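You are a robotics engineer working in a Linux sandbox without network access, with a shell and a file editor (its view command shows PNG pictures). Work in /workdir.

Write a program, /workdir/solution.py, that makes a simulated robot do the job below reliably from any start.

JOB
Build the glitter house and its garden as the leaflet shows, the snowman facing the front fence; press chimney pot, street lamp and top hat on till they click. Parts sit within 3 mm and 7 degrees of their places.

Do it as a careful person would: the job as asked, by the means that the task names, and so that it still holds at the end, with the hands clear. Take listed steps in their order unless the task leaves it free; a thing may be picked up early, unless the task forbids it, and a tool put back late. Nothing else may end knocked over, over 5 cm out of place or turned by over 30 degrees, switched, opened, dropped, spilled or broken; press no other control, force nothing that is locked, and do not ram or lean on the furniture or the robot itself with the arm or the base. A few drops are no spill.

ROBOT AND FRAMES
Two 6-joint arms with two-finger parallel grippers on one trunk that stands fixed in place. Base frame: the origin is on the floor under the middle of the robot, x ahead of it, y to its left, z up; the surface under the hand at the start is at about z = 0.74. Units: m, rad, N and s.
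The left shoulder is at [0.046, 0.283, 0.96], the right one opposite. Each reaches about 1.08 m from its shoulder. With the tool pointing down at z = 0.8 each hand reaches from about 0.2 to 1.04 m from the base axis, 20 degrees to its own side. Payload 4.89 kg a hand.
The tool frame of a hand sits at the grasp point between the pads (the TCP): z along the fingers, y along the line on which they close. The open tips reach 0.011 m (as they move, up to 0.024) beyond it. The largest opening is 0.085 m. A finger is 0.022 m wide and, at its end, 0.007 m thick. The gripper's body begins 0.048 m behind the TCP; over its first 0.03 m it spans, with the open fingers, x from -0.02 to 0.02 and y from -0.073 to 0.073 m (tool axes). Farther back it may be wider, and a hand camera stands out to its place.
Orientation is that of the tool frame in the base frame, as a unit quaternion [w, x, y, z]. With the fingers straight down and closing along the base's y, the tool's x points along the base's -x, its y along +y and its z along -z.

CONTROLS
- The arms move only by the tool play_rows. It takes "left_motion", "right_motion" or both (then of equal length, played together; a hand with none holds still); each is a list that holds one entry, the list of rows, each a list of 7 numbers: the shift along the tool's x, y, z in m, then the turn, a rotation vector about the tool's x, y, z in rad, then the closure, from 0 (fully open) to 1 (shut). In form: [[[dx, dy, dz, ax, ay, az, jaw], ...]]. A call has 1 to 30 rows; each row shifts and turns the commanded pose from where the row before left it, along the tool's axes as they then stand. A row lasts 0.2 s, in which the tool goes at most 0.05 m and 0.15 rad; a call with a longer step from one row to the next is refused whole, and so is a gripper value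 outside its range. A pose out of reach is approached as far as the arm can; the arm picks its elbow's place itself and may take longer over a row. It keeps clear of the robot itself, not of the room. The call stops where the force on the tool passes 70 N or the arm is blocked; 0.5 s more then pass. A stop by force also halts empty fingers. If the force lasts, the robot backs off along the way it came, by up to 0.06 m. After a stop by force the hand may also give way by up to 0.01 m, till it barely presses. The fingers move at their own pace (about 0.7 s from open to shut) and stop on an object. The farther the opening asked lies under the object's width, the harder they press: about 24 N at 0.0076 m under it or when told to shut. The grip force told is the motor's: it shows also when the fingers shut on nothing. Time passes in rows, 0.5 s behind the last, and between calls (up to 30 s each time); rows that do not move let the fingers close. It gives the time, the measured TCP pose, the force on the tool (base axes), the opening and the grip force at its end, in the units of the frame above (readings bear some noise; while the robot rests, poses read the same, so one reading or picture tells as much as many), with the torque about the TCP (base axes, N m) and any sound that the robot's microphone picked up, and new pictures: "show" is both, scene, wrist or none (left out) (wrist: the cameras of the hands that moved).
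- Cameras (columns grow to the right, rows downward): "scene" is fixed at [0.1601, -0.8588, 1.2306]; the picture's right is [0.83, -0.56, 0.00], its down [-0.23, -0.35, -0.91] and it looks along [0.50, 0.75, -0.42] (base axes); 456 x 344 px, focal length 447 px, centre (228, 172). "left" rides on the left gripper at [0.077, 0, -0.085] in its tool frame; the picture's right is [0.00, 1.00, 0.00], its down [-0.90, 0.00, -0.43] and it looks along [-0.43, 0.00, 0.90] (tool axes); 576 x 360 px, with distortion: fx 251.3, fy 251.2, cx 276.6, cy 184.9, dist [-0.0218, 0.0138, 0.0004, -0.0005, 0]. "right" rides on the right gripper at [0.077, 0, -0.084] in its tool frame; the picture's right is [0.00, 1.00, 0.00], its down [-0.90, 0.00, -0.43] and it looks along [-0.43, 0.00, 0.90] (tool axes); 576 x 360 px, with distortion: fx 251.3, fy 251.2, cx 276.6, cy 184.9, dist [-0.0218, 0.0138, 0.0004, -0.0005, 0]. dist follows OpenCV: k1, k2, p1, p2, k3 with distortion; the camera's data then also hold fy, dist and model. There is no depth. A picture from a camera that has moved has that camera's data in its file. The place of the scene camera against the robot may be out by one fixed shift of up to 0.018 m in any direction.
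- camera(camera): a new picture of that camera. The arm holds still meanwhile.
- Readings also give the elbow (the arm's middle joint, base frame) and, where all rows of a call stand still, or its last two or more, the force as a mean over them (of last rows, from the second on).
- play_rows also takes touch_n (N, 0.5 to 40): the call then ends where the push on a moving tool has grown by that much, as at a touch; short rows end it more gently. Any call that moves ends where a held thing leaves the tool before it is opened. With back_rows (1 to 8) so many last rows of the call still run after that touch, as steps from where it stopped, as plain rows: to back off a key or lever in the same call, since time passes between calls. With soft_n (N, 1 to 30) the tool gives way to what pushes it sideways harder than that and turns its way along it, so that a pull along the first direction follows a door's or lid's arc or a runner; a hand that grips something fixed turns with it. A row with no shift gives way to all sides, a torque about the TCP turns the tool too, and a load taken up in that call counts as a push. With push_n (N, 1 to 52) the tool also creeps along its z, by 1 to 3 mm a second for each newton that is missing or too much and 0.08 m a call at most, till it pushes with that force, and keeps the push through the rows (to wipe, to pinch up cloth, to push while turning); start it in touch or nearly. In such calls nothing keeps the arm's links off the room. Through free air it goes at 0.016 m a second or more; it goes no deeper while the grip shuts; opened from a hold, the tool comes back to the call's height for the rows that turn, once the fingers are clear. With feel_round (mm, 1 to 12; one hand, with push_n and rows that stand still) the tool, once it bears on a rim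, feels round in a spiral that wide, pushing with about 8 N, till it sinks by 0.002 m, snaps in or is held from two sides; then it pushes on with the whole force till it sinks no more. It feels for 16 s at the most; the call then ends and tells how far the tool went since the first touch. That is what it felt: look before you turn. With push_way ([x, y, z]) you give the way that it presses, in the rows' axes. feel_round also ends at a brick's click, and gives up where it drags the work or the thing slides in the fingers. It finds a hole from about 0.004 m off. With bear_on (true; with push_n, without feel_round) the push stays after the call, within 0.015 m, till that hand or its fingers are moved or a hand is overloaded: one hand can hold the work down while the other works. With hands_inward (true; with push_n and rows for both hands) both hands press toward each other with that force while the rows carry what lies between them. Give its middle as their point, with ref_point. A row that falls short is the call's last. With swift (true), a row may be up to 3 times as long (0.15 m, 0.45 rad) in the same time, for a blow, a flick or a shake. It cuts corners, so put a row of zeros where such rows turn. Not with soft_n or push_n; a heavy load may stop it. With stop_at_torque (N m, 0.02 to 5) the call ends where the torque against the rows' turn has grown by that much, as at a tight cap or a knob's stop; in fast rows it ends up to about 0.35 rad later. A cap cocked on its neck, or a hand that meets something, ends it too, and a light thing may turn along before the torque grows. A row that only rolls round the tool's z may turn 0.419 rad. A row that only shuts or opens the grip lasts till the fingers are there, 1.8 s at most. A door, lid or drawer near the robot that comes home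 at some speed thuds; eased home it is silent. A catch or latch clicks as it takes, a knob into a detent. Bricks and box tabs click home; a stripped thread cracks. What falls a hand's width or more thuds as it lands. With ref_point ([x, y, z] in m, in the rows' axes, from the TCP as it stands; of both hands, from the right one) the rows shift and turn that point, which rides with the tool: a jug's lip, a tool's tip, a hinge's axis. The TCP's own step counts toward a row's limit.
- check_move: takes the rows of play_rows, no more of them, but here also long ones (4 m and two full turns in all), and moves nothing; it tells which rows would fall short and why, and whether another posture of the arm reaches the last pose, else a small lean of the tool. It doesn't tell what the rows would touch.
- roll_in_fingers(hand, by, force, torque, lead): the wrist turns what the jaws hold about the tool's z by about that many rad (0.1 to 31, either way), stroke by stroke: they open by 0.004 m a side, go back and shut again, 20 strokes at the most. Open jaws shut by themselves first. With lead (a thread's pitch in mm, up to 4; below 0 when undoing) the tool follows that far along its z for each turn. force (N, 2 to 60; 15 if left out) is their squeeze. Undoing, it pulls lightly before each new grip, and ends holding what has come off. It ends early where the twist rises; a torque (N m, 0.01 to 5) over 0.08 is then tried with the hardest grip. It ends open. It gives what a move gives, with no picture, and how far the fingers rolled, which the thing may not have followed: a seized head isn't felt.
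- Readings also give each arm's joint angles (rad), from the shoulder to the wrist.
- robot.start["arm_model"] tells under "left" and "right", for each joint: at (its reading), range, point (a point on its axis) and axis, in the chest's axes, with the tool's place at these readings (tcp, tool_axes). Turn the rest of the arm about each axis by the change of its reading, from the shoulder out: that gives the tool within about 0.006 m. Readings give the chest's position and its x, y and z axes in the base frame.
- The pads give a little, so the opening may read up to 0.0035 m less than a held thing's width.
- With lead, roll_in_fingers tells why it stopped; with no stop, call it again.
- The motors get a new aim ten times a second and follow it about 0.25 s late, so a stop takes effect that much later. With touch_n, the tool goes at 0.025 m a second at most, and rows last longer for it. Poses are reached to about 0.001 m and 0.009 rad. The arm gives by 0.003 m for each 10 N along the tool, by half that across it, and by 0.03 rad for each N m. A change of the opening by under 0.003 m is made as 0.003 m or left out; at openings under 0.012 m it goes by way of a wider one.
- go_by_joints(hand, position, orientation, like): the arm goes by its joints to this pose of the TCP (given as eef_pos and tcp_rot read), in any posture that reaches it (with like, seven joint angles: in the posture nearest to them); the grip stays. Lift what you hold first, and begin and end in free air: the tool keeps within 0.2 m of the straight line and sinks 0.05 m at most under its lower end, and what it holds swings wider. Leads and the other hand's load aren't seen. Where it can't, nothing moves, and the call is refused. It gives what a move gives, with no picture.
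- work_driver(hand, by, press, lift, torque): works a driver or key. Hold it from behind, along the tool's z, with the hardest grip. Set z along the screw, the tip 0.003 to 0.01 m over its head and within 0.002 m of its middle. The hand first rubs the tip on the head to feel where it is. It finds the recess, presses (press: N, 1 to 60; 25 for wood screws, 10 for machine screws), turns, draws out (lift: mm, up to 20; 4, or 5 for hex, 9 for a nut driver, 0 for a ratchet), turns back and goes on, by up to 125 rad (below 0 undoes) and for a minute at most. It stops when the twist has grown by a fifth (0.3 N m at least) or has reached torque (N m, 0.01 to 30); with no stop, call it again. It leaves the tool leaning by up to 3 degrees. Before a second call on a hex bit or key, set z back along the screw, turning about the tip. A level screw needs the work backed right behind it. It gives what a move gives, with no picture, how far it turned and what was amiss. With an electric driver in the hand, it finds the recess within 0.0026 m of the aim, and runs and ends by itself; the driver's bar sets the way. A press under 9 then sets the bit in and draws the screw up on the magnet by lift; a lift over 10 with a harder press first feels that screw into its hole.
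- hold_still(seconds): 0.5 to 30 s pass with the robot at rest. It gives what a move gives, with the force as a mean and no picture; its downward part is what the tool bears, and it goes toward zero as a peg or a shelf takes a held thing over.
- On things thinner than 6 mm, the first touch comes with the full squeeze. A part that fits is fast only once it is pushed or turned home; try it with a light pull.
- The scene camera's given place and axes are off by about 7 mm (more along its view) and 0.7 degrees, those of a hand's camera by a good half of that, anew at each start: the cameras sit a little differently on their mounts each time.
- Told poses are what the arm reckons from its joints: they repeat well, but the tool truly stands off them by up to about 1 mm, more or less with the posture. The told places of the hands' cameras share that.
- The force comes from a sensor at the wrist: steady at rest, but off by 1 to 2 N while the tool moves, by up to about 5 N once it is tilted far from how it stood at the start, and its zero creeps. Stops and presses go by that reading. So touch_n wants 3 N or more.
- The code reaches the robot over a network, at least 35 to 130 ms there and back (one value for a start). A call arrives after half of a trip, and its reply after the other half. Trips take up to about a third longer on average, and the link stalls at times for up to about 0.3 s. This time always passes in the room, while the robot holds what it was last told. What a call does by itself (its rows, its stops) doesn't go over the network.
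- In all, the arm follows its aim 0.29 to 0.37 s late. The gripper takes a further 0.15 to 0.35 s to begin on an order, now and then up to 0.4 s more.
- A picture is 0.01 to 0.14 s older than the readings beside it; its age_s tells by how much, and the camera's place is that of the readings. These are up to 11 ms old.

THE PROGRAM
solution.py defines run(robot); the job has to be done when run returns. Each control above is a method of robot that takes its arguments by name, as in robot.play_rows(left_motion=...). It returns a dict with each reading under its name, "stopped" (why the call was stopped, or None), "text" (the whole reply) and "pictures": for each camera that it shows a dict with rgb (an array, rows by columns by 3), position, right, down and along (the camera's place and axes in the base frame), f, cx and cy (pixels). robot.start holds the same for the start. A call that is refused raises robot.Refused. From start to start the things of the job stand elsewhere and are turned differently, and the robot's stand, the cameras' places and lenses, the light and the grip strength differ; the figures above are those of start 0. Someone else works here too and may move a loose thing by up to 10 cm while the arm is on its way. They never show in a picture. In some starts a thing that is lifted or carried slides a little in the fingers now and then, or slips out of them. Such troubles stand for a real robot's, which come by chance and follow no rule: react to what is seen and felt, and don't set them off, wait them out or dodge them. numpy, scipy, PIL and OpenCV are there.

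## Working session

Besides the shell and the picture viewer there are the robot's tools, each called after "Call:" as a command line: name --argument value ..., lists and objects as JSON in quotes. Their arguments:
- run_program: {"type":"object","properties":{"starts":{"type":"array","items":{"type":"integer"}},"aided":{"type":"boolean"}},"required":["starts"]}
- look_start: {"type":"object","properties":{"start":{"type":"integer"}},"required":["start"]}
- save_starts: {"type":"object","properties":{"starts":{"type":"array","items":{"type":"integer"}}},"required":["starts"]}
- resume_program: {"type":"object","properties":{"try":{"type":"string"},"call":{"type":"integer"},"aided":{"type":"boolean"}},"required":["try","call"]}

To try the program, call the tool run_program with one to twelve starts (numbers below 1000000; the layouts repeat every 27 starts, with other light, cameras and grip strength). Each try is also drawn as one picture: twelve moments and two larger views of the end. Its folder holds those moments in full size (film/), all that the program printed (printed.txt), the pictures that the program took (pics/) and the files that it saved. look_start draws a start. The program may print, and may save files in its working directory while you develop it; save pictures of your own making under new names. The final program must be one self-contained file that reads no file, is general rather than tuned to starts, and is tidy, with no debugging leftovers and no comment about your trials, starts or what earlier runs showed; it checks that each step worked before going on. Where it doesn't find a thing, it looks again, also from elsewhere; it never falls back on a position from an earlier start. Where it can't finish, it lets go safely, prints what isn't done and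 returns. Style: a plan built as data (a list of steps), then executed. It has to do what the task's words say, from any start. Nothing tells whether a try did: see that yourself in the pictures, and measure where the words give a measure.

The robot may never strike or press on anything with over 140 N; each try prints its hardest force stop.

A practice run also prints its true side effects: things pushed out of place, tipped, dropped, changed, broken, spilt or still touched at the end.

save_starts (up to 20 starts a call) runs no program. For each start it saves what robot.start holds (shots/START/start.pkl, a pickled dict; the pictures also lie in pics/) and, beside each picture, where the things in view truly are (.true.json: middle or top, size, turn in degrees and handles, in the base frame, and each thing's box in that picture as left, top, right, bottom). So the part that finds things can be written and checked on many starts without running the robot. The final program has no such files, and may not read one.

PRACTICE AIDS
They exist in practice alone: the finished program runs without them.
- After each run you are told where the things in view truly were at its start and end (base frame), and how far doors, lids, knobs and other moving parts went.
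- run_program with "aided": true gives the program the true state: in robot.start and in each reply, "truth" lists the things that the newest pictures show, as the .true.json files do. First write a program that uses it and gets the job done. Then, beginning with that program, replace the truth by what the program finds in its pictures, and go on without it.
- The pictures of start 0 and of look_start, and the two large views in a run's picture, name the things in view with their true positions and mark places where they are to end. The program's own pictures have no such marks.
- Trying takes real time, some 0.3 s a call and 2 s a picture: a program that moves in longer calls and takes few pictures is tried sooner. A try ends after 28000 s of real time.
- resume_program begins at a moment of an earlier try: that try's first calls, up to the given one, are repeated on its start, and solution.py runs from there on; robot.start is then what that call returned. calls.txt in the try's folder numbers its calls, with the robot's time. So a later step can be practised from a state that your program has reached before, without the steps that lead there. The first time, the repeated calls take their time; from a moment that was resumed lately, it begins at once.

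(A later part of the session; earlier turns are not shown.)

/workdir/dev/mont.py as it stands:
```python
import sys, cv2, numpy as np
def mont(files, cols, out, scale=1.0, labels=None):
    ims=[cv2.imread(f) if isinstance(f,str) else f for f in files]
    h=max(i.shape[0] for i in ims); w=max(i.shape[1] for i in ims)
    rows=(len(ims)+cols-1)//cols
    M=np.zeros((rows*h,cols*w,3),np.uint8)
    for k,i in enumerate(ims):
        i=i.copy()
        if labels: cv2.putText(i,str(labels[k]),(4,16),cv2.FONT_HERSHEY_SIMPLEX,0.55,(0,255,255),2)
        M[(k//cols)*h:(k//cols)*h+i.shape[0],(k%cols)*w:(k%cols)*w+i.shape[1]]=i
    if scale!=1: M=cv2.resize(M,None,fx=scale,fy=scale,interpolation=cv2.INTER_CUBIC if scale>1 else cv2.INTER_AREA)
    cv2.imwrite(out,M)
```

View /workdir/v/a.png

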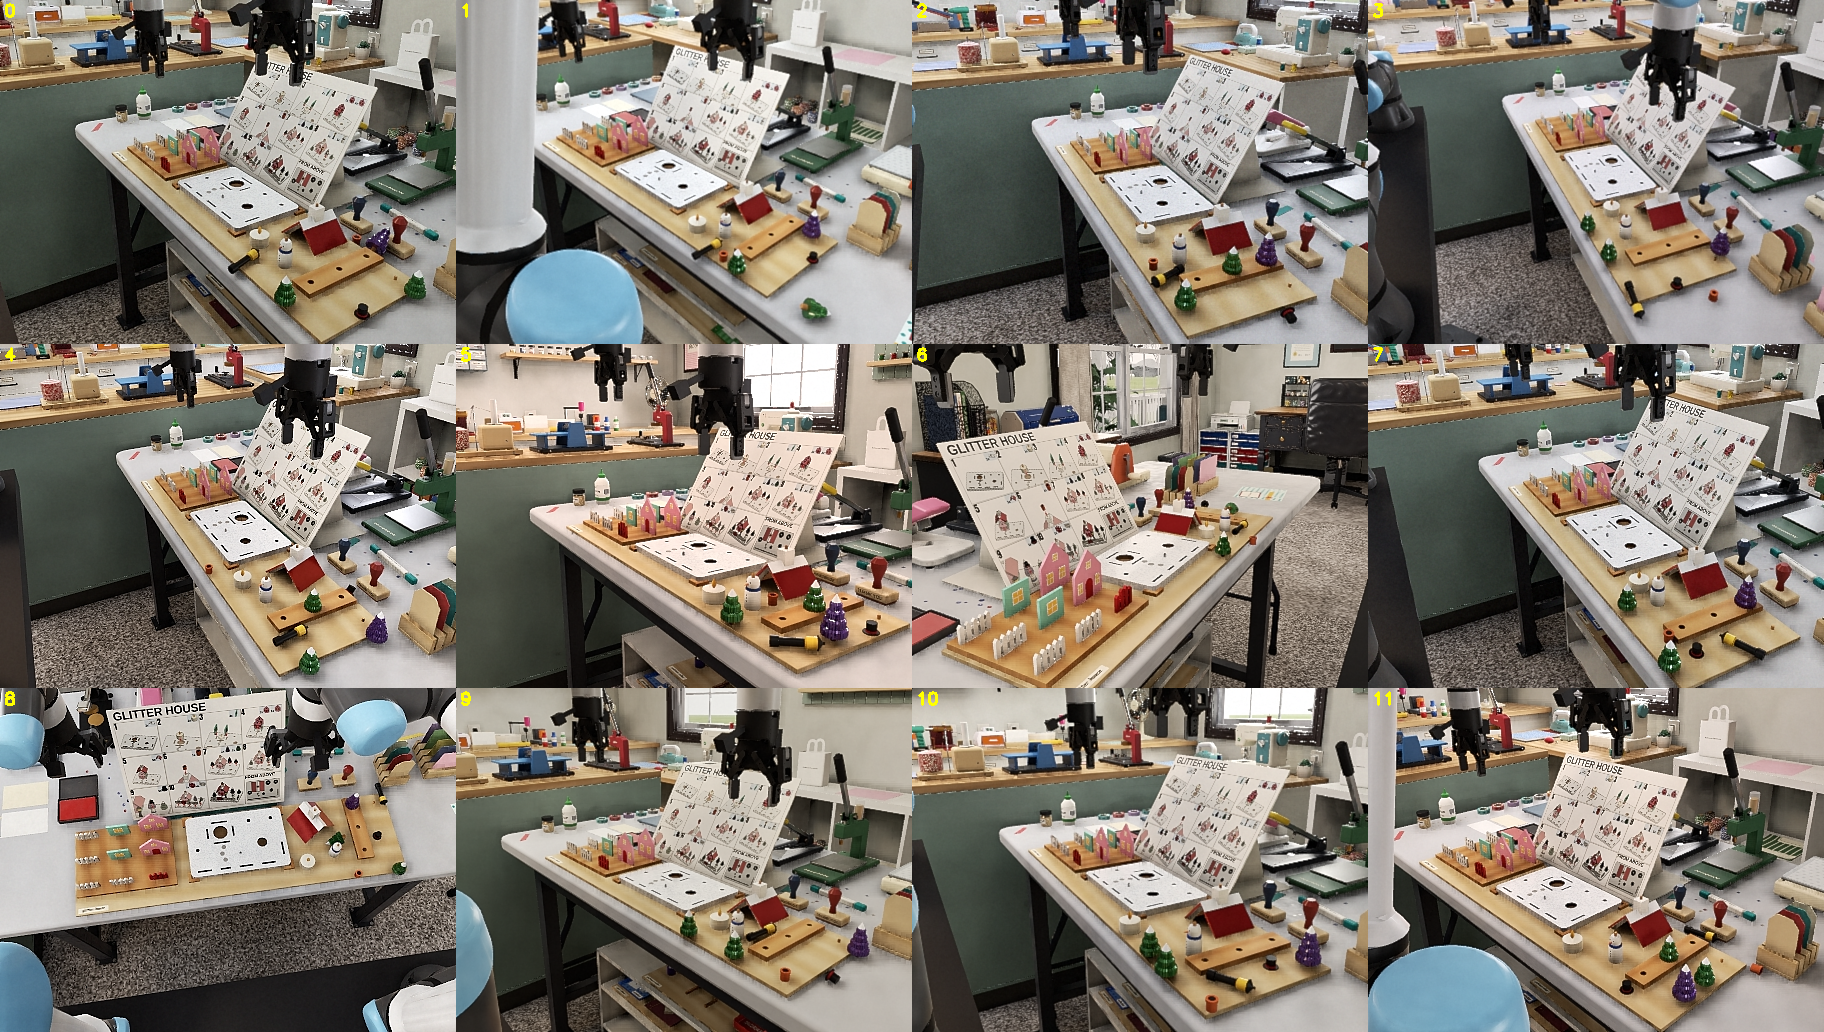

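View /workdir/v/b.png

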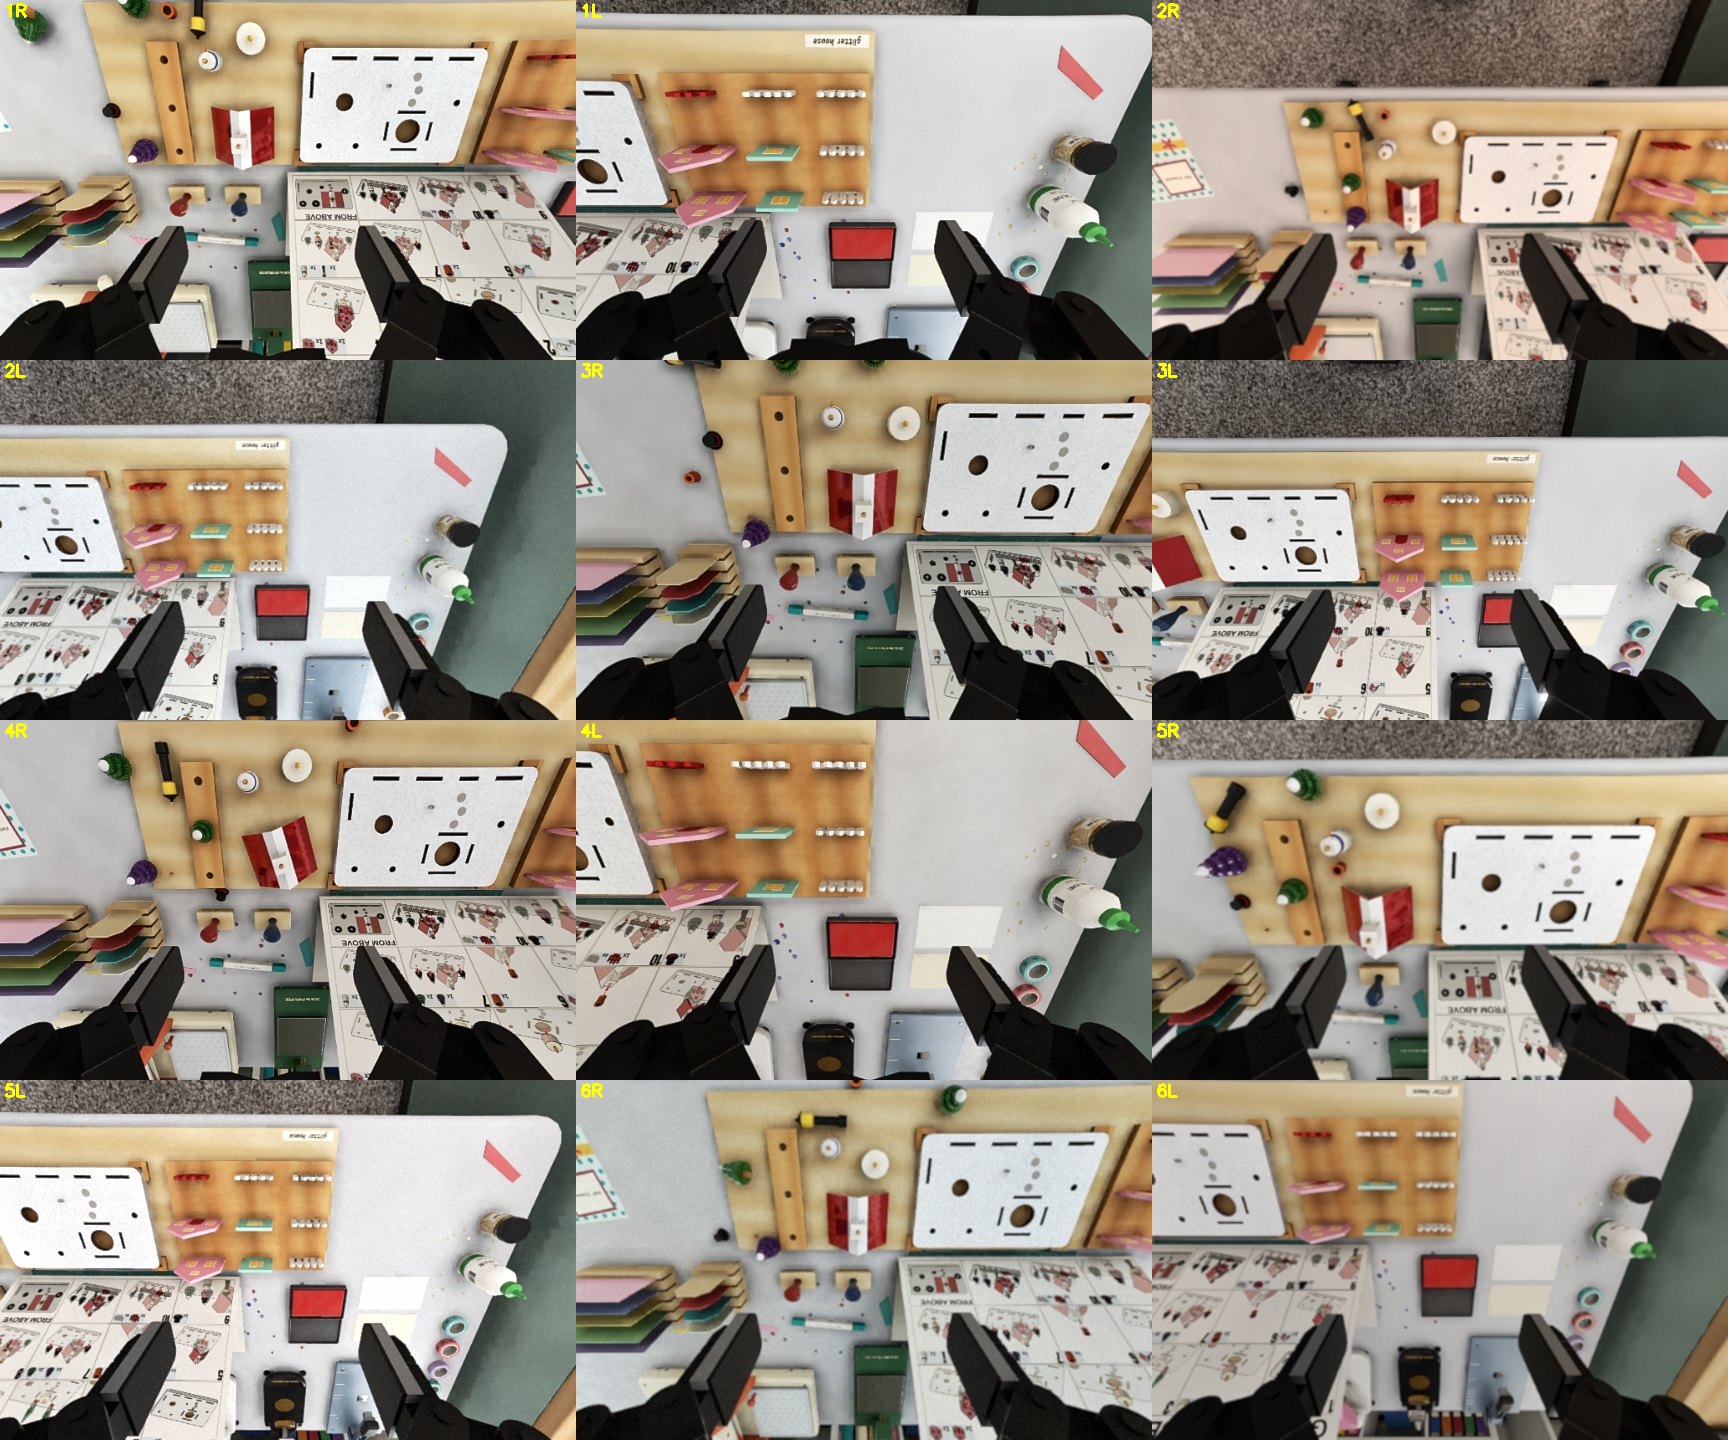

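View /workdir/v/c.png

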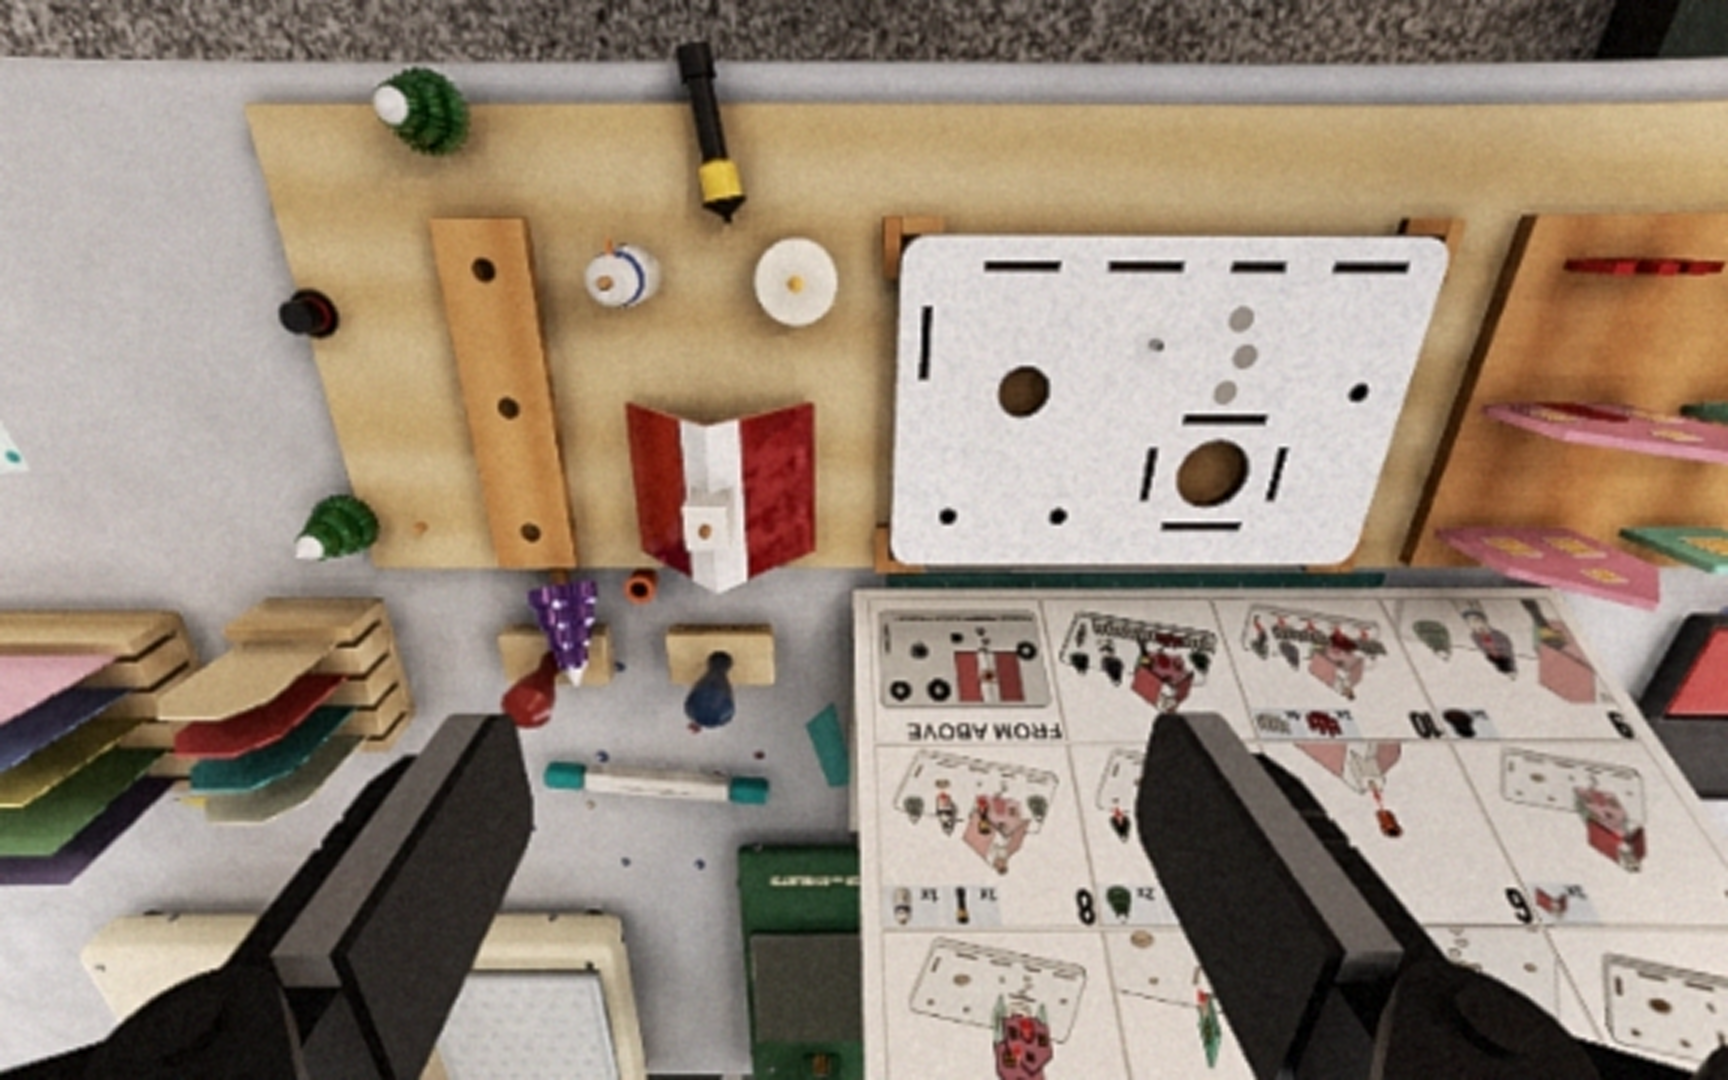

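```bash
cd /workdir; python3 -c "
import json
for s in range(27):
    T={}
    for c in ('scene','right','left'):
        for t in json.load(open(f'shots/{s}/pics/000_{c}.true.json'))['things']:
            T[(t['name'],tuple(t['centre']))]=t
    print('---',s)
    for (n,c),t in T.items():
        if n in('side wall','picket fence','back gable','door gable') and s>1: continue
        print('  ',n,c,t['size'] if s==0 or n not in ('garden gate','small glitter tree','tall glitter tree','battery tea light','glitter roof','snowman','chimney pot') else '',t['yaw'],t['tilt'],t['foot_top_z'],{k:v for k,v in t.items() if k not in('name','centre','size','yaw','tilt','foot_top_z','box')} or '')
"
python3 -c "
import sys; sys.path.insert(0,'dev')
from mont import *
mont([f'shots/{i}/pics/000_scene.png' for i in range(12,27)],4,'v/a.png',labels=range(12,27))
"
```

```text
--- 0
   side wall (0.736, 0.205, 0.778) [0.054, 0.005, 0.058] -90.0 0 [0.749, 0.807] 
   side wall (0.666, 0.205, 0.778) [0.054, 0.005, 0.058] -90.0 0 [0.749, 0.807] 
   back gable (0.736, 0.112, 0.798) [0.074, 0.005, 0.097] -90.0 0 [0.749, 0.846] 
   door gable (0.666, 0.112, 0.798) [0.074, 0.005, 0.097] -90.0 0 [0.749, 0.846] 
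   garden gate (0.596, 0.112, 0.772) [0.046, 0.005, 0.046] -90.0 0 [0.749, 0.795] 
   picket fence (0.596, 0.205, 0.769) [0.056, 0.005, 0.039] -90.0 0 [0.749, 0.788] 
   picket fence (0.596, 0.29, 0.769) [0.056, 0.005, 0.039] -90.0 0 [0.749, 0.788] 
   picket fence (0.666, 0.29, 0.769) [0.056, 0.005, 0.039] -90.0 0 [0.749, 0.788] 
   picket fence (0.736, 0.29, 0.769) [0.056, 0.005, 0.039] -90.0 0 [0.749, 0.788] 
   small glitter tree (0.534, -0.44, 0.777) [0.033, 0.033, 0.056] -29.0 0 [0.749, 0.805] 
   small glitter tree (0.733, -0.536, 0.768) [0.033, 0.033, 0.056] -26.0 0 [0.74, 0.796] 
   tall glitter tree (0.792, -0.415, 0.767) [0.037, 0.037, 0.068] -75.0 63 [0.733, 0.802] 
   battery tea light (0.604, -0.28, 0.769) [0.038, 0.038, 0.04] 149.0 0 [0.749, 0.789] 
   glitter roof (0.708, -0.322, 0.788) [0.1, 0.086, 0.078] -90.0 0 [0.749, 0.827] 
   snowman (0.601, -0.36, 0.778) [0.026, 0.026, 0.059] -90.0 0 [0.749, 0.808] 
   chimney pot (0.773, -0.374, 0.748) [0.015, 0.015, 0.016] 173.0 0 [0.74, 0.756] 
--- 1
   side wall (0.636, 0.355, 0.778) [0.054, 0.005, 0.058] -90.0 0 [0.749, 0.807] 
   side wall (0.566, 0.355, 0.778) [0.054, 0.005, 0.058] -90.0 0 [0.749, 0.807] 
   back gable (0.636, 0.262, 0.798) [0.074, 0.005, 0.097] -90.0 0 [0.749, 0.846] 
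   door gable (0.566, 0.262, 0.798) [0.074, 0.005, 0.097] -90.0 0 [0.749, 0.846] 
   garden gate (0.496, 0.262, 0.772)  -90.0 0 [0.749, 0.795] 
   picket fence (0.496, 0.355, 0.769) [0.056, 0.005, 0.039] -90.0 0 [0.749, 0.788] 
   picket fence (0.496, 0.44, 0.769) [0.056, 0.005, 0.039] -90.0 0 [0.749, 0.788] 
   picket fence (0.566, 0.44, 0.769) [0.056, 0.005, 0.039] -90.0 0 [0.749, 0.788] 
   picket fence (0.636, 0.44, 0.769) [0.056, 0.005, 0.039] -90.0 0 [0.749, 0.788] 
   small glitter tree (0.433, -0.303, 0.777)  -97.0 0 [0.749, 0.805] 
   small glitter tree (0.459, -0.459, 0.754)  -147.0 108 [0.723, 0.784] 
   tall glitter tree (0.632, -0.333, 0.783)  -142.0 0 [0.749, 0.817] 
   battery tea light (0.474, -0.154, 0.769)  -100.0 0 [0.749, 0.789] 
   glitter roof (0.608, -0.172, 0.788)  -90.0 0 [0.749, 0.827] 
   snowman (0.501, -0.21, 0.778)  -90.0 0 [0.749, 0.808] 
   chimney pot (0.441, -0.262, 0.757)  -30.0 0 [0.749, 0.765] 
--- 2
   garden gate (0.596, 0.312, 0.772)  -90.0 0 [0.749, 0.795] 
   small glitter tree (0.666, -0.23, 0.777)  -90.0 0 [0.749, 0.805] 
   small glitter tree (0.552, -0.277, 0.777)  -95.0 0 [0.749, 0.805] 
   tall glitter tree (0.736, -0.23, 0.783)  -90.0 0 [0.749, 0.817] 
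   battery tea light (0.575, -0.066, 0.769)  -179.0 0 [0.749, 0.789] 
   glitter roof (0.708, -0.122, 0.788)  -90.0 0 [0.749, 0.827] 
   snowman (0.601, -0.16, 0.778)  -90.0 0 [0.749, 0.808] 
   chimney pot (0.549, -0.162, 0.757)  -26.0 0 [0.749, 0.765] 
--- 3
   garden gate (0.546, 0.162, 0.772)  -90.0 0 [0.749, 0.795] 
   small glitter tree (0.488, -0.363, 0.777)  -31.0 0 [0.749, 0.805] 
   small glitter tree (0.482, -0.262, 0.777)  -134.0 0 [0.749, 0.805] 
   tall glitter tree (0.706, -0.431, 0.783)  59.0 0 [0.749, 0.817] 
   battery tea light (0.557, -0.222, 0.769)  -123.0 0 [0.749, 0.789] 
   glitter roof (0.658, -0.272, 0.788)  -90.0 0 [0.749, 0.827] 
   snowman (0.551, -0.31, 0.778)  -90.0 0 [0.749, 0.808] 
   chimney pot (0.628, -0.519, 0.748)  3.0 180 [0.74, 0.756] 
--- 4
   garden gate (0.596, 0.162, 0.772)  -90.0 0 [0.749, 0.795] 
   small glitter tree (0.666, -0.38, 0.777)  -90.0 0 [0.749, 0.805] 
   small glitter tree (0.581, -0.489, 0.768)  86.0 0 [0.74, 0.796] 
   tall glitter tree (0.73, -0.486, 0.774)  38.0 0 [0.74, 0.808] 
   battery tea light (0.582, -0.245, 0.769)  141.0 0 [0.749, 0.789] 
   glitter roof (0.702, -0.266, 0.788)  -73.0 0 [0.749, 0.827] 
   snowman (0.601, -0.31, 0.778)  -90.0 0 [0.749, 0.808] 
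   chimney pot (0.534, -0.175, 0.757)  29.0 0 [0.749, 0.765] 
--- 5
   garden gate (0.596, 0.262, 0.772)  -90.0 0 [0.749, 0.795] 
   small glitter tree (0.666, -0.28, 0.777)  -90.0 0 [0.749, 0.805] 
   small glitter tree (0.538, -0.237, 0.777)  -73.0 0 [0.749, 0.805] 
   tall glitter tree (0.625, -0.353, 0.783)  48.0 0 [0.749, 0.817] 
   battery tea light (0.566, -0.153, 0.769)  -54.0 0 [0.749, 0.789] 
   glitter roof (0.708, -0.172, 0.788)  -90.0 0 [0.749, 0.827] 
   snowman (0.601, -0.21, 0.778)  -90.0 0 [0.749, 0.808] 
   chimney pot (0.638, -0.217, 0.757)  23.0 0 [0.749, 0.765] 
--- 6
   garden gate (0.496, 0.162, 0.772)  -90.0 0 [0.749, 0.795] 
   small glitter tree (0.531, -0.455, 0.762)  164.0 108 [0.735, 0.79] 
   small glitter tree (0.444, -0.147, 0.777)  179.0 0 [0.749, 0.805] 
   tall glitter tree (0.651, -0.421, 0.783)  154.0 0 [0.749, 0.817] 
   battery tea light (0.523, -0.247, 0.769)  93.0 0 [0.749, 0.789] 
   glitter roof (0.608, -0.272, 0.788)  -90.0 0 [0.749, 0.827] 
   snowman (0.501, -0.31, 0.778)  -90.0 0 [0.749, 0.808] 
   chimney pot (0.419, -0.274, 0.748)  83.0 0 [0.74, 0.756] 
--- 7
   garden gate (0.546, 0.112, 0.772)  -90.0 0 [0.749, 0.795] 
   small glitter tree (0.498, -0.338, 0.777)  -15.0 0 [0.749, 0.805] 
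   small glitter tree (0.482, -0.489, 0.777)  0.0 0 [0.749, 0.805] 
   tall glitter tree (0.686, -0.43, 0.783)  -90.0 0 [0.749, 0.817] 
   battery tea light (0.551, -0.292, 0.769)  -90.0 0 [0.749, 0.789] 
   glitter roof (0.658, -0.322, 0.788)  -90.0 0 [0.749, 0.827] 
   snowman (0.557, -0.346, 0.778)  -177.0 0 [0.749, 0.808] 
   chimney pot (0.517, -0.438, 0.757)  -117.0 0 [0.749, 0.765] 
--- 8
   garden gate (0.446, 0.162, 0.772)  -90.0 0 [0.749, 0.795] 
   small glitter tree (0.485, -0.309, 0.762)  -39.0 108 [0.735, 0.79] 
   small glitter tree (0.382, -0.452, 0.777)  -46.0 0 [0.749, 0.805] 
   tall glitter tree (0.586, -0.38, 0.783)  -90.0 0 [0.749, 0.817] 
   battery tea light (0.435, -0.222, 0.769)  -50.0 0 [0.749, 0.789] 
   glitter roof (0.551, -0.257, 0.788)  115.0 0 [0.749, 0.827] 
   snowman (0.454, -0.299, 0.778)  -38.0 0 [0.749, 0.808] 
   chimney pot (0.385, -0.346, 0.757)  132.0 0 [0.749, 0.765] 
--- 9
   garden gate (0.596, 0.212, 0.772)  -90.0 0 [0.749, 0.795] 
   small glitter tree (0.533, -0.198, 0.777)  -97.0 0 [0.749, 0.805] 
   small glitter tree (0.54, -0.308, 0.777)  34.0 0 [0.749, 0.805] 
   tall glitter tree (0.729, -0.437, 0.774)  180.0 0 [0.74, 0.808] 
   battery tea light (0.608, -0.206, 0.769)  -25.0 0 [0.749, 0.789] 
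   glitter roof (0.708, -0.222, 0.788)  -90.0 0 [0.749, 0.827] 
   snowman (0.601, -0.26, 0.778)  -90.0 0 [0.749, 0.808] 
   chimney pot (0.558, -0.403, 0.757)  -4.0 0 [0.749, 0.765] 
--- 10
   garden gate (0.496, 0.262, 0.772)  -90.0 0 [0.749, 0.795] 
   small glitter tree (0.438, -0.216, 0.777)  -57.0 0 [0.749, 0.805] 
   small glitter tree (0.43, -0.278, 0.777)  -76.0 0 [0.749, 0.805] 
   tall glitter tree (0.637, -0.356, 0.783)  -96.0 0 [0.749, 0.817] 
   battery tea light (0.452, -0.118, 0.769)  177.0 0 [0.749, 0.789] 
   glitter roof (0.608, -0.172, 0.788)  -90.0 0 [0.749, 0.827] 
   snowman (0.503, -0.244, 0.778)  -107.0 0 [0.749, 0.808] 
   chimney pot (0.442, -0.374, 0.757)  -90.0 0 [0.749, 0.765] 
--- 11
   garden gate (0.446, 0.262, 0.772)  -90.0 0 [0.749, 0.795] 
   small glitter tree (0.516, -0.28, 0.777)  -90.0 0 [0.749, 0.805] 
   small glitter tree (0.509, -0.362, 0.777)  93.0 0 [0.749, 0.805] 
   tall glitter tree (0.456, -0.361, 0.783)  -2.0 0 [0.749, 0.817] 
   battery tea light (0.418, -0.128, 0.769)  171.0 0 [0.749, 0.789] 
   glitter roof (0.558, -0.172, 0.788)  -90.0 0 [0.749, 0.827] 
   snowman (0.451, -0.21, 0.778)  -90.0 0 [0.749, 0.808] 
   chimney pot (0.614, -0.398, 0.747)  -174.0 90 [0.737, 0.758] 
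--- 12
   garden gate (0.596, 0.162, 0.772)  -90.0 0 [0.749, 0.795] 
   small glitter tree (0.674, -0.457, 0.762)  154.0 108 [0.732, 0.793] 
   small glitter tree (0.725, -0.556, 0.753)  165.0 108 [0.726, 0.781] 
   tall glitter tree (0.736, -0.38, 0.783)  -90.0 0 [0.749, 0.817] 
   battery tea light (0.64, -0.232, 0.769)  -36.0 0 [0.749, 0.789] 
   glitter roof (0.735, -0.277, 0.788)  86.0 0 [0.749, 0.827] 
   snowman (0.601, -0.31, 0.778)  -90.0 0 [0.749, 0.808] 
   chimney pot (0.747, -0.426, 0.757)  -62.0 0 [0.749, 0.765] 
--- 13
   garden gate (0.496, 0.212, 0.772)  -90.0 0 [0.749, 0.795] 
   small glitter tree (0.474, -0.419, 0.777)  59.0 0 [0.749, 0.805] 
   small glitter tree (0.528, -0.407, 0.777)  -84.0 0 [0.749, 0.805] 
   tall glitter tree (0.636, -0.33, 0.783)  -90.0 0 [0.749, 0.817] 
   battery tea light (0.455, -0.197, 0.769)  -173.0 0 [0.749, 0.789] 
   glitter roof (0.608, -0.222, 0.788)  -90.0 0 [0.749, 0.827] 
   snowman (0.509, -0.272, 0.778)  52.0 0 [0.749, 0.808] 
   chimney pot (0.451, -0.342, 0.757)  26.0 0 [0.749, 0.765] 
--- 14
   garden gate (0.596, 0.212, 0.772)  -90.0 0 [0.749, 0.795] 
   small glitter tree (0.543, -0.179, 0.777)  -173.0 0 [0.749, 0.805] 
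   small glitter tree (0.612, -0.376, 0.777)  -121.0 0 [0.749, 0.805] 
   tall glitter tree (0.736, -0.33, 0.783)  -90.0 0 [0.749, 0.817] 
   battery tea light (0.618, -0.176, 0.769)  26.0 0 [0.749, 0.789] 
   glitter roof (0.708, -0.222, 0.788)  -90.0 0 [0.749, 0.827] 
   snowman (0.601, -0.26, 0.778)  -90.0 0 [0.749, 0.808] 
   chimney pot (0.763, -0.418, 0.757)  -146.0 0 [0.749, 0.765] 
--- 15
   garden gate (0.496, 0.312, 0.772)  -90.0 0 [0.749, 0.795] 
   small glitter tree (0.444, -0.109, 0.777)  -122.0 0 [0.749, 0.805] 
   small glitter tree (0.432, -0.018, 0.777)  109.0 0 [0.749, 0.805] 
   tall glitter tree (0.471, -0.299, 0.783)  -109.0 0 [0.749, 0.817] 
   battery tea light (0.501, -0.092, 0.769)  -90.0 0 [0.749, 0.789] 
   glitter roof (0.608, -0.122, 0.788)  -90.0 0 [0.749, 0.827] 
   snowman (0.501, -0.16, 0.778)  -90.0 0 [0.749, 0.808] 
   chimney pot (0.43, -0.216, 0.757)  17.0 0 [0.749, 0.765] 
--- 16
   garden gate (0.596, 0.162, 0.772)  -90.0 0 [0.749, 0.795] 
   small glitter tree (0.54, -0.394, 0.777)  157.0 0 [0.749, 0.805] 
   small glitter tree (0.541, -0.157, 0.777)  139.0 0 [0.749, 0.805] 
   tall glitter tree (0.547, -0.468, 0.783)  4.0 0 [0.749, 0.817] 
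   battery tea light (0.616, -0.258, 0.769)  -134.0 0 [0.749, 0.789] 
   glitter roof (0.741, -0.274, 0.784)  174.0 6 [0.74, 0.828] 
   snowman (0.601, -0.31, 0.778)  -90.0 0 [0.749, 0.808] 
   chimney pot (0.55, -0.25, 0.757)  15.0 0 [0.749, 0.765] 
--- 17
   garden gate (0.546, 0.162, 0.772)  -90.0 0 [0.749, 0.795] 
   small glitter tree (0.564, -0.455, 0.762)  8.0 108 [0.735, 0.79] 
   small glitter tree (0.488, -0.171, 0.777)  133.0 0 [0.749, 0.805] 
   tall glitter tree (0.617, -0.446, 0.783)  -107.0 0 [0.749, 0.817] 
   battery tea light (0.574, -0.263, 0.769)  -89.0 0 [0.749, 0.789] 
   glitter roof (0.658, -0.272, 0.788)  -90.0 0 [0.749, 0.827] 
   snowman (0.551, -0.31, 0.778)  -90.0 0 [0.749, 0.808] 
   chimney pot (0.692, -0.414, 0.757)  -94.0 0 [0.749, 0.765] 
--- 18
   garden gate (0.596, 0.162, 0.772)  -90.0 0 [0.749, 0.795] 
   small glitter tree (0.547, -0.389, 0.777)  -112.0 0 [0.749, 0.805] 
   small glitter tree (0.594, -0.55, 0.753)  157.0 108 [0.723, 0.784] 
   tall glitter tree (0.736, -0.38, 0.783)  -90.0 0 [0.749, 0.817] 
   battery tea light (0.601, -0.242, 0.769)  -90.0 0 [0.749, 0.789] 
   glitter roof (0.708, -0.272, 0.788)  -90.0 0 [0.749, 0.827] 
   snowman (0.601, -0.31, 0.778)  -90.0 0 [0.749, 0.808] 
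   chimney pot (0.692, -0.445, 0.757)  -143.0 0 [0.749, 0.765] 
--- 19
   garden gate (0.596, 0.312, 0.772)  -90.0 0 [0.749, 0.795] 
   small glitter tree (0.621, -0.286, 0.777)  78.0 0 [0.749, 0.805] 
   small glitter tree (0.546, -0.21, 0.777)  160.0 0 [0.749, 0.805] 
   tall glitter tree (0.736, -0.23, 0.783)  -90.0 0 [0.749, 0.817] 
   battery tea light (0.564, -0.093, 0.769)  -44.0 0 [0.749, 0.789] 
   glitter roof (0.708, -0.122, 0.788)  -90.0 0 [0.749, 0.827] 
   snowman (0.6, -0.186, 0.778)  45.0 0 [0.749, 0.808] 
   chimney pot (0.713, -0.321, 0.757)  -141.0 0 [0.749, 0.765] 
--- 20
   garden gate (0.546, 0.262, 0.772)  -90.0 0 [0.749, 0.795] 
   small glitter tree (0.484, -0.102, 0.777)  96.0 0 [0.749, 0.805] 
   small glitter tree (0.504, -0.31, 0.777)  18.0 0 [0.749, 0.805] 
   tall glitter tree (0.494, -0.244, 0.783)  -15.0 0 [0.749, 0.817] 
   battery tea light (0.551, -0.142, 0.769)  -90.0 0 [0.749, 0.789] 
   glitter roof (0.658, -0.172, 0.788)  -90.0 0 [0.749, 0.827] 
   snowman (0.551, -0.21, 0.778)  -90.0 0 [0.749, 0.808] 
   chimney pot (0.724, -0.372, 0.748)  77.0 0 [0.74, 0.756] 
--- 21
   garden gate (0.496, 0.212, 0.772)  -90.0 0 [0.749, 0.795] 
   small glitter tree (0.623, -0.409, 0.777)  25.0 0 [0.749, 0.805] 
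   small glitter tree (0.43, -0.264, 0.777)  -18.0 0 [0.749, 0.805] 
   tall glitter tree (0.548, -0.401, 0.783)  8.0 0 [0.749, 0.817] 
   battery tea light (0.479, -0.166, 0.769)  73.0 0 [0.749, 0.789] 
   glitter roof (0.608, -0.222, 0.788)  -90.0 0 [0.749, 0.827] 
   snowman (0.501, -0.26, 0.778)  -90.0 0 [0.749, 0.808] 
   chimney pot (0.432, -0.365, 0.757)  -30.0 0 [0.749, 0.765] 
--- 22
   garden gate (0.496, 0.112, 0.772)  -90.0 0 [0.749, 0.795] 
   small glitter tree (0.504, -0.506, 0.762)  4.0 108 [0.732, 0.793] 
   small glitter tree (0.446, -0.517, 0.777)  67.0 0 [0.749, 0.805] 
   tall glitter tree (0.527, -0.528, 0.783)  24.0 0 [0.749, 0.817] 
   battery tea light (0.485, -0.279, 0.769)  158.0 0 [0.749, 0.789] 
   glitter roof (0.608, -0.322, 0.788)  -90.0 0 [0.749, 0.827] 
   snowman (0.501, -0.36, 0.778)  -90.0 0 [0.749, 0.808] 
   chimney pot (0.46, -0.373, 0.757)  117.0 0 [0.749, 0.765] 
--- 23
   garden gate (0.596, 0.112, 0.772)  -90.0 0 [0.749, 0.795] 
   small glitter tree (0.555, -0.539, 0.768)  -137.0 0 [0.74, 0.796] 
   small glitter tree (0.539, -0.469, 0.777)  -120.0 0 [0.749, 0.805] 
   tall glitter tree (0.736, -0.43, 0.783)  -90.0 0 [0.749, 0.817] 
   battery tea light (0.619, -0.301, 0.769)  -130.0 0 [0.749, 0.789] 
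   glitter roof (0.724, -0.329, 0.788)  1.0 0 [0.749, 0.827] 
   snowman (0.594, -0.394, 0.778)  52.0 0 [0.749, 0.808] 
   chimney pot (0.551, -0.361, 0.757)  144.0 0 [0.749, 0.765] 
--- 24
   garden gate (0.546, 0.262, 0.772)  -90.0 0 [0.749, 0.795] 
   small glitter tree (0.616, -0.28, 0.777)  -90.0 0 [0.749, 0.805] 
   small glitter tree (0.595, -0.343, 0.777)  -179.0 0 [0.749, 0.805] 
   tall glitter tree (0.686, -0.28, 0.783)  -90.0 0 [0.749, 0.817] 
   battery tea light (0.566, -0.158, 0.769)  106.0 0 [0.749, 0.789] 
   glitter roof (0.658, -0.172, 0.788)  -90.0 0 [0.749, 0.827] 
   snowman (0.551, -0.21, 0.778)  -90.0 0 [0.749, 0.808] 
   chimney pot (0.5, -0.265, 0.757)  116.0 0 [0.749, 0.765] 
--- 25
   garden gate (0.546, 0.262, 0.772)  -90.0 0 [0.749, 0.795] 
   small glitter tree (0.482, -0.357, 0.777)  -179.0 0 [0.749, 0.805] 
   small glitter tree (0.638, -0.369, 0.777)  120.0 0 [0.749, 0.805] 
   tall glitter tree (0.686, -0.28, 0.783)  -90.0 0 [0.749, 0.817] 
   battery tea light (0.551, -0.142, 0.769)  -90.0 0 [0.749, 0.789] 
   glitter roof (0.658, -0.172, 0.788)  -90.0 0 [0.749, 0.827] 
   snowman (0.555, -0.228, 0.778)  -1.0 0 [0.749, 0.808] 
   chimney pot (0.649, -0.322, 0.757)  -173.0 0 [0.749, 0.765] 
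--- 26
   garden gate (0.496, 0.162, 0.772)  -90.0 0 [0.749, 0.795] 
   small glitter tree (0.621, -0.431, 0.777)  -45.0 0 [0.749, 0.805] 
   small glitter tree (0.499, -0.38, 0.777)  -90.0 0 [0.749, 0.805] 
   tall glitter tree (0.431, -0.474, 0.783)  -51.0 0 [0.749, 0.817] 
   battery tea light (0.524, -0.254, 0.769)  165.0 0 [0.749, 0.789] 
   glitter roof (0.608, -0.272, 0.788)  -90.0 0 [0.749, 0.827] 
   snowman (0.499, -0.331, 0.778)  134.0 0 [0.749, 0.808] 
   chimney pot (0.452, -0.34, 0.757)  25.0 0 [0.749, 0.765] 
```

View /workdir/v/a.png

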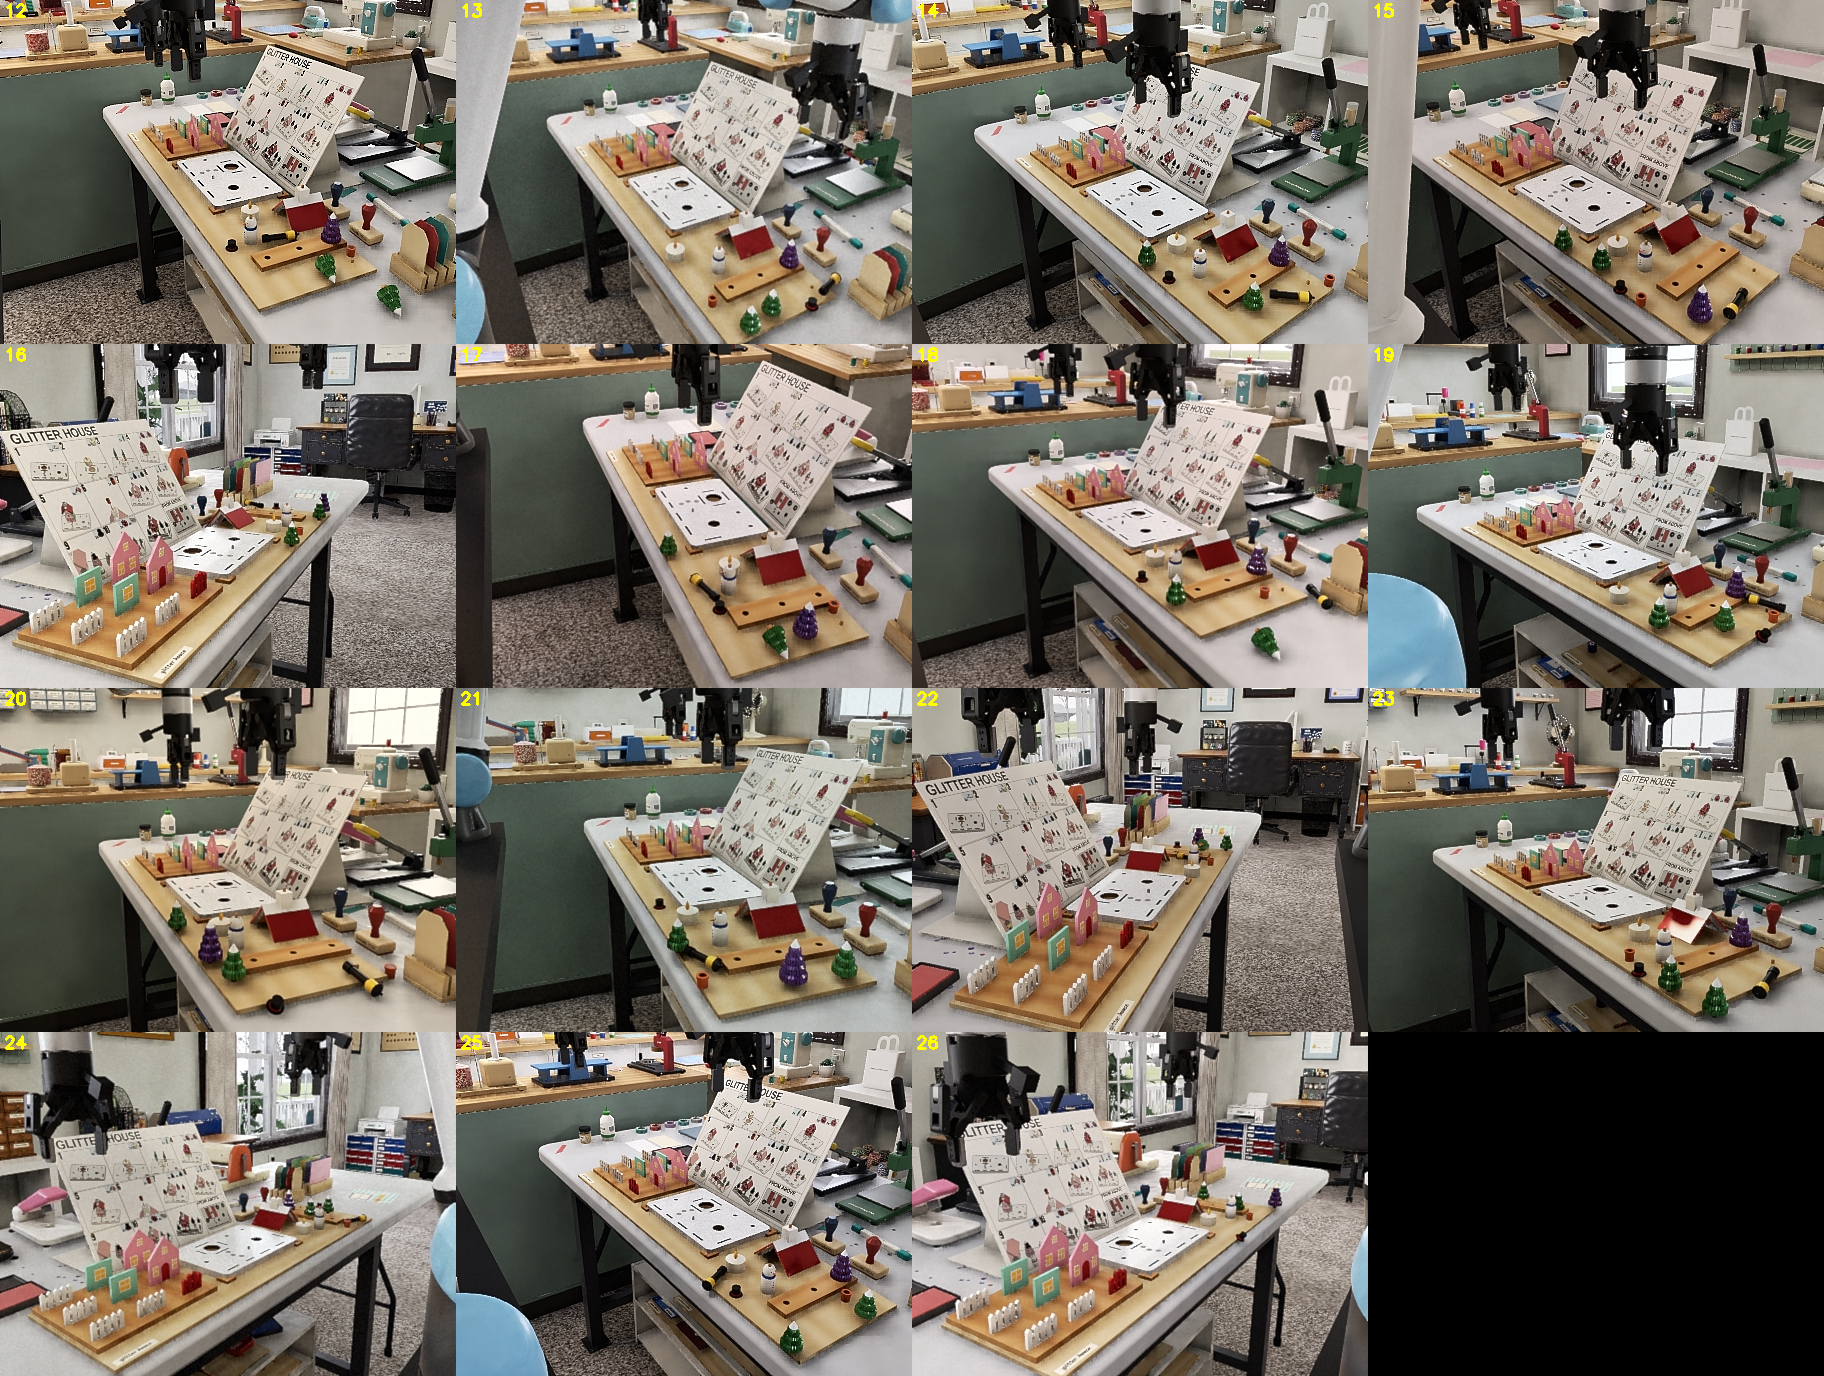

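```bash
cd /workdir; cat > dev/base.py <<'E'
import math
import numpy as np
import cv2
from scipy.spatial.transform import Rotation as Rot

DOWN = np.array([[-1., 0, 0], [0, 1, 0], [0, 0, -1]])
def rz(a): return Rot.from_rotvec([0, 0, a]).as_matrix()
def ry(a): return Rot.from_rotvec([0, a, 0]).as_matrix()
def rx(a): return Rot.from_rotvec([a, 0, 0]).as_matrix()
D = math.pi/180
class Arm:
    def __init__(s, robot, side):
        s.r, s.side, s.jaw = robot, side, 0.0
        s.take(robot.start)
    def take(s, rep):
        s.rep = rep
        s.p = np.array(rep[s.side+'_eef_pos'])
        q = rep[s.side+'_tcp_rot']
        s.R = Rot.from_quat([q[1], q[2], q[3], q[0]]).as_matrix()
    def rows(s, p, R, step=0.045, turn=0.14):
        rv = Rot.from_matrix(s.R.T @ R).as_rotvec()
        n = max(1, math.ceil(max(np.linalg.norm(p-s.p)/step, np.linalg.norm(rv)/turn)))
        out = []
        for i in range(n):
            Ri = s.R @ Rot.from_rotvec(rv*i/n).as_matrix()
            out.append([*map(float, Ri.T @ (p-s.p)/n), *map(float, rv/n), s.jaw])
        return out
    def play(s, rows, **kw):
        for i in range(0, len(rows), 30):
            rep = s.r.play_rows(**{s.side+'_motion': [rows[i:i+30]]}, **kw)
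            s.take(rep)
            if rep['stopped']: print('STOP', rep['stopped']); break
        return rep
    def move(s, p, R=None, step=0.045, **kw):
        p = np.array(p, float); R = s.R if R is None else R
        rep = s.play(s.rows(p, R, step), **kw)
        print(s.side, 't', rep['time'], 'want', p.round(4), 'err mm', ((s.p-p)*1000).round(1), 'rot', (Rot.from_matrix(s.R @ R.T).as_rotvec()/D).round(2), 'F', rep[s.side+'_ft_force'])
        return rep
    def grip(s, jaw):
        s.jaw = jaw
        rep = s.play([[0,0,0,0,0,0,jaw]])
        print('grip', jaw, rep[s.side+'_finger_gap'], rep[s.side+'_gripper_force'])
        return rep
    def campose(s, target, R, dist, v=-0.25):
        c = np.array([0.077, 0, -0.085]); al = np.array([-0.43, 0, 0.903]); dn = np.array([-0.903, 0, -0.43])
        d = al + v*dn; d /= np.linalg.norm(d)
        return np.array(target) - R @ (c + d*dist)
E
cat dev/base.py > solution.py; cat >> solution.py <<'E'
def run(robot):
    R = Arm(robot, 'right'); L = Arm(robot, 'left')
    L.move([0.5, 0.4, 1.05])
    T = ry(-45*D) @ DOWN
    for tgt in ([0.87,-0.03,0.88],):
        rep = R.move(R.campose(tgt, T, 0.33), T, show='both')
    print(rep['text'])
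    print(rep.keys())
    T = ry(-48*D) @ DOWN
    for z,x in ((0.93,0.90),(0.86,0.86),(0.79,0.82)):
        for y in (-0.12, 0.07):
            T = ry((-48 if z>0.8 else -30)*D) @ DOWN
            R.move(R.campose([x,y,z], T, 0.19,-0.3), T, show='wrist')
E
```

```text
(no output)
```

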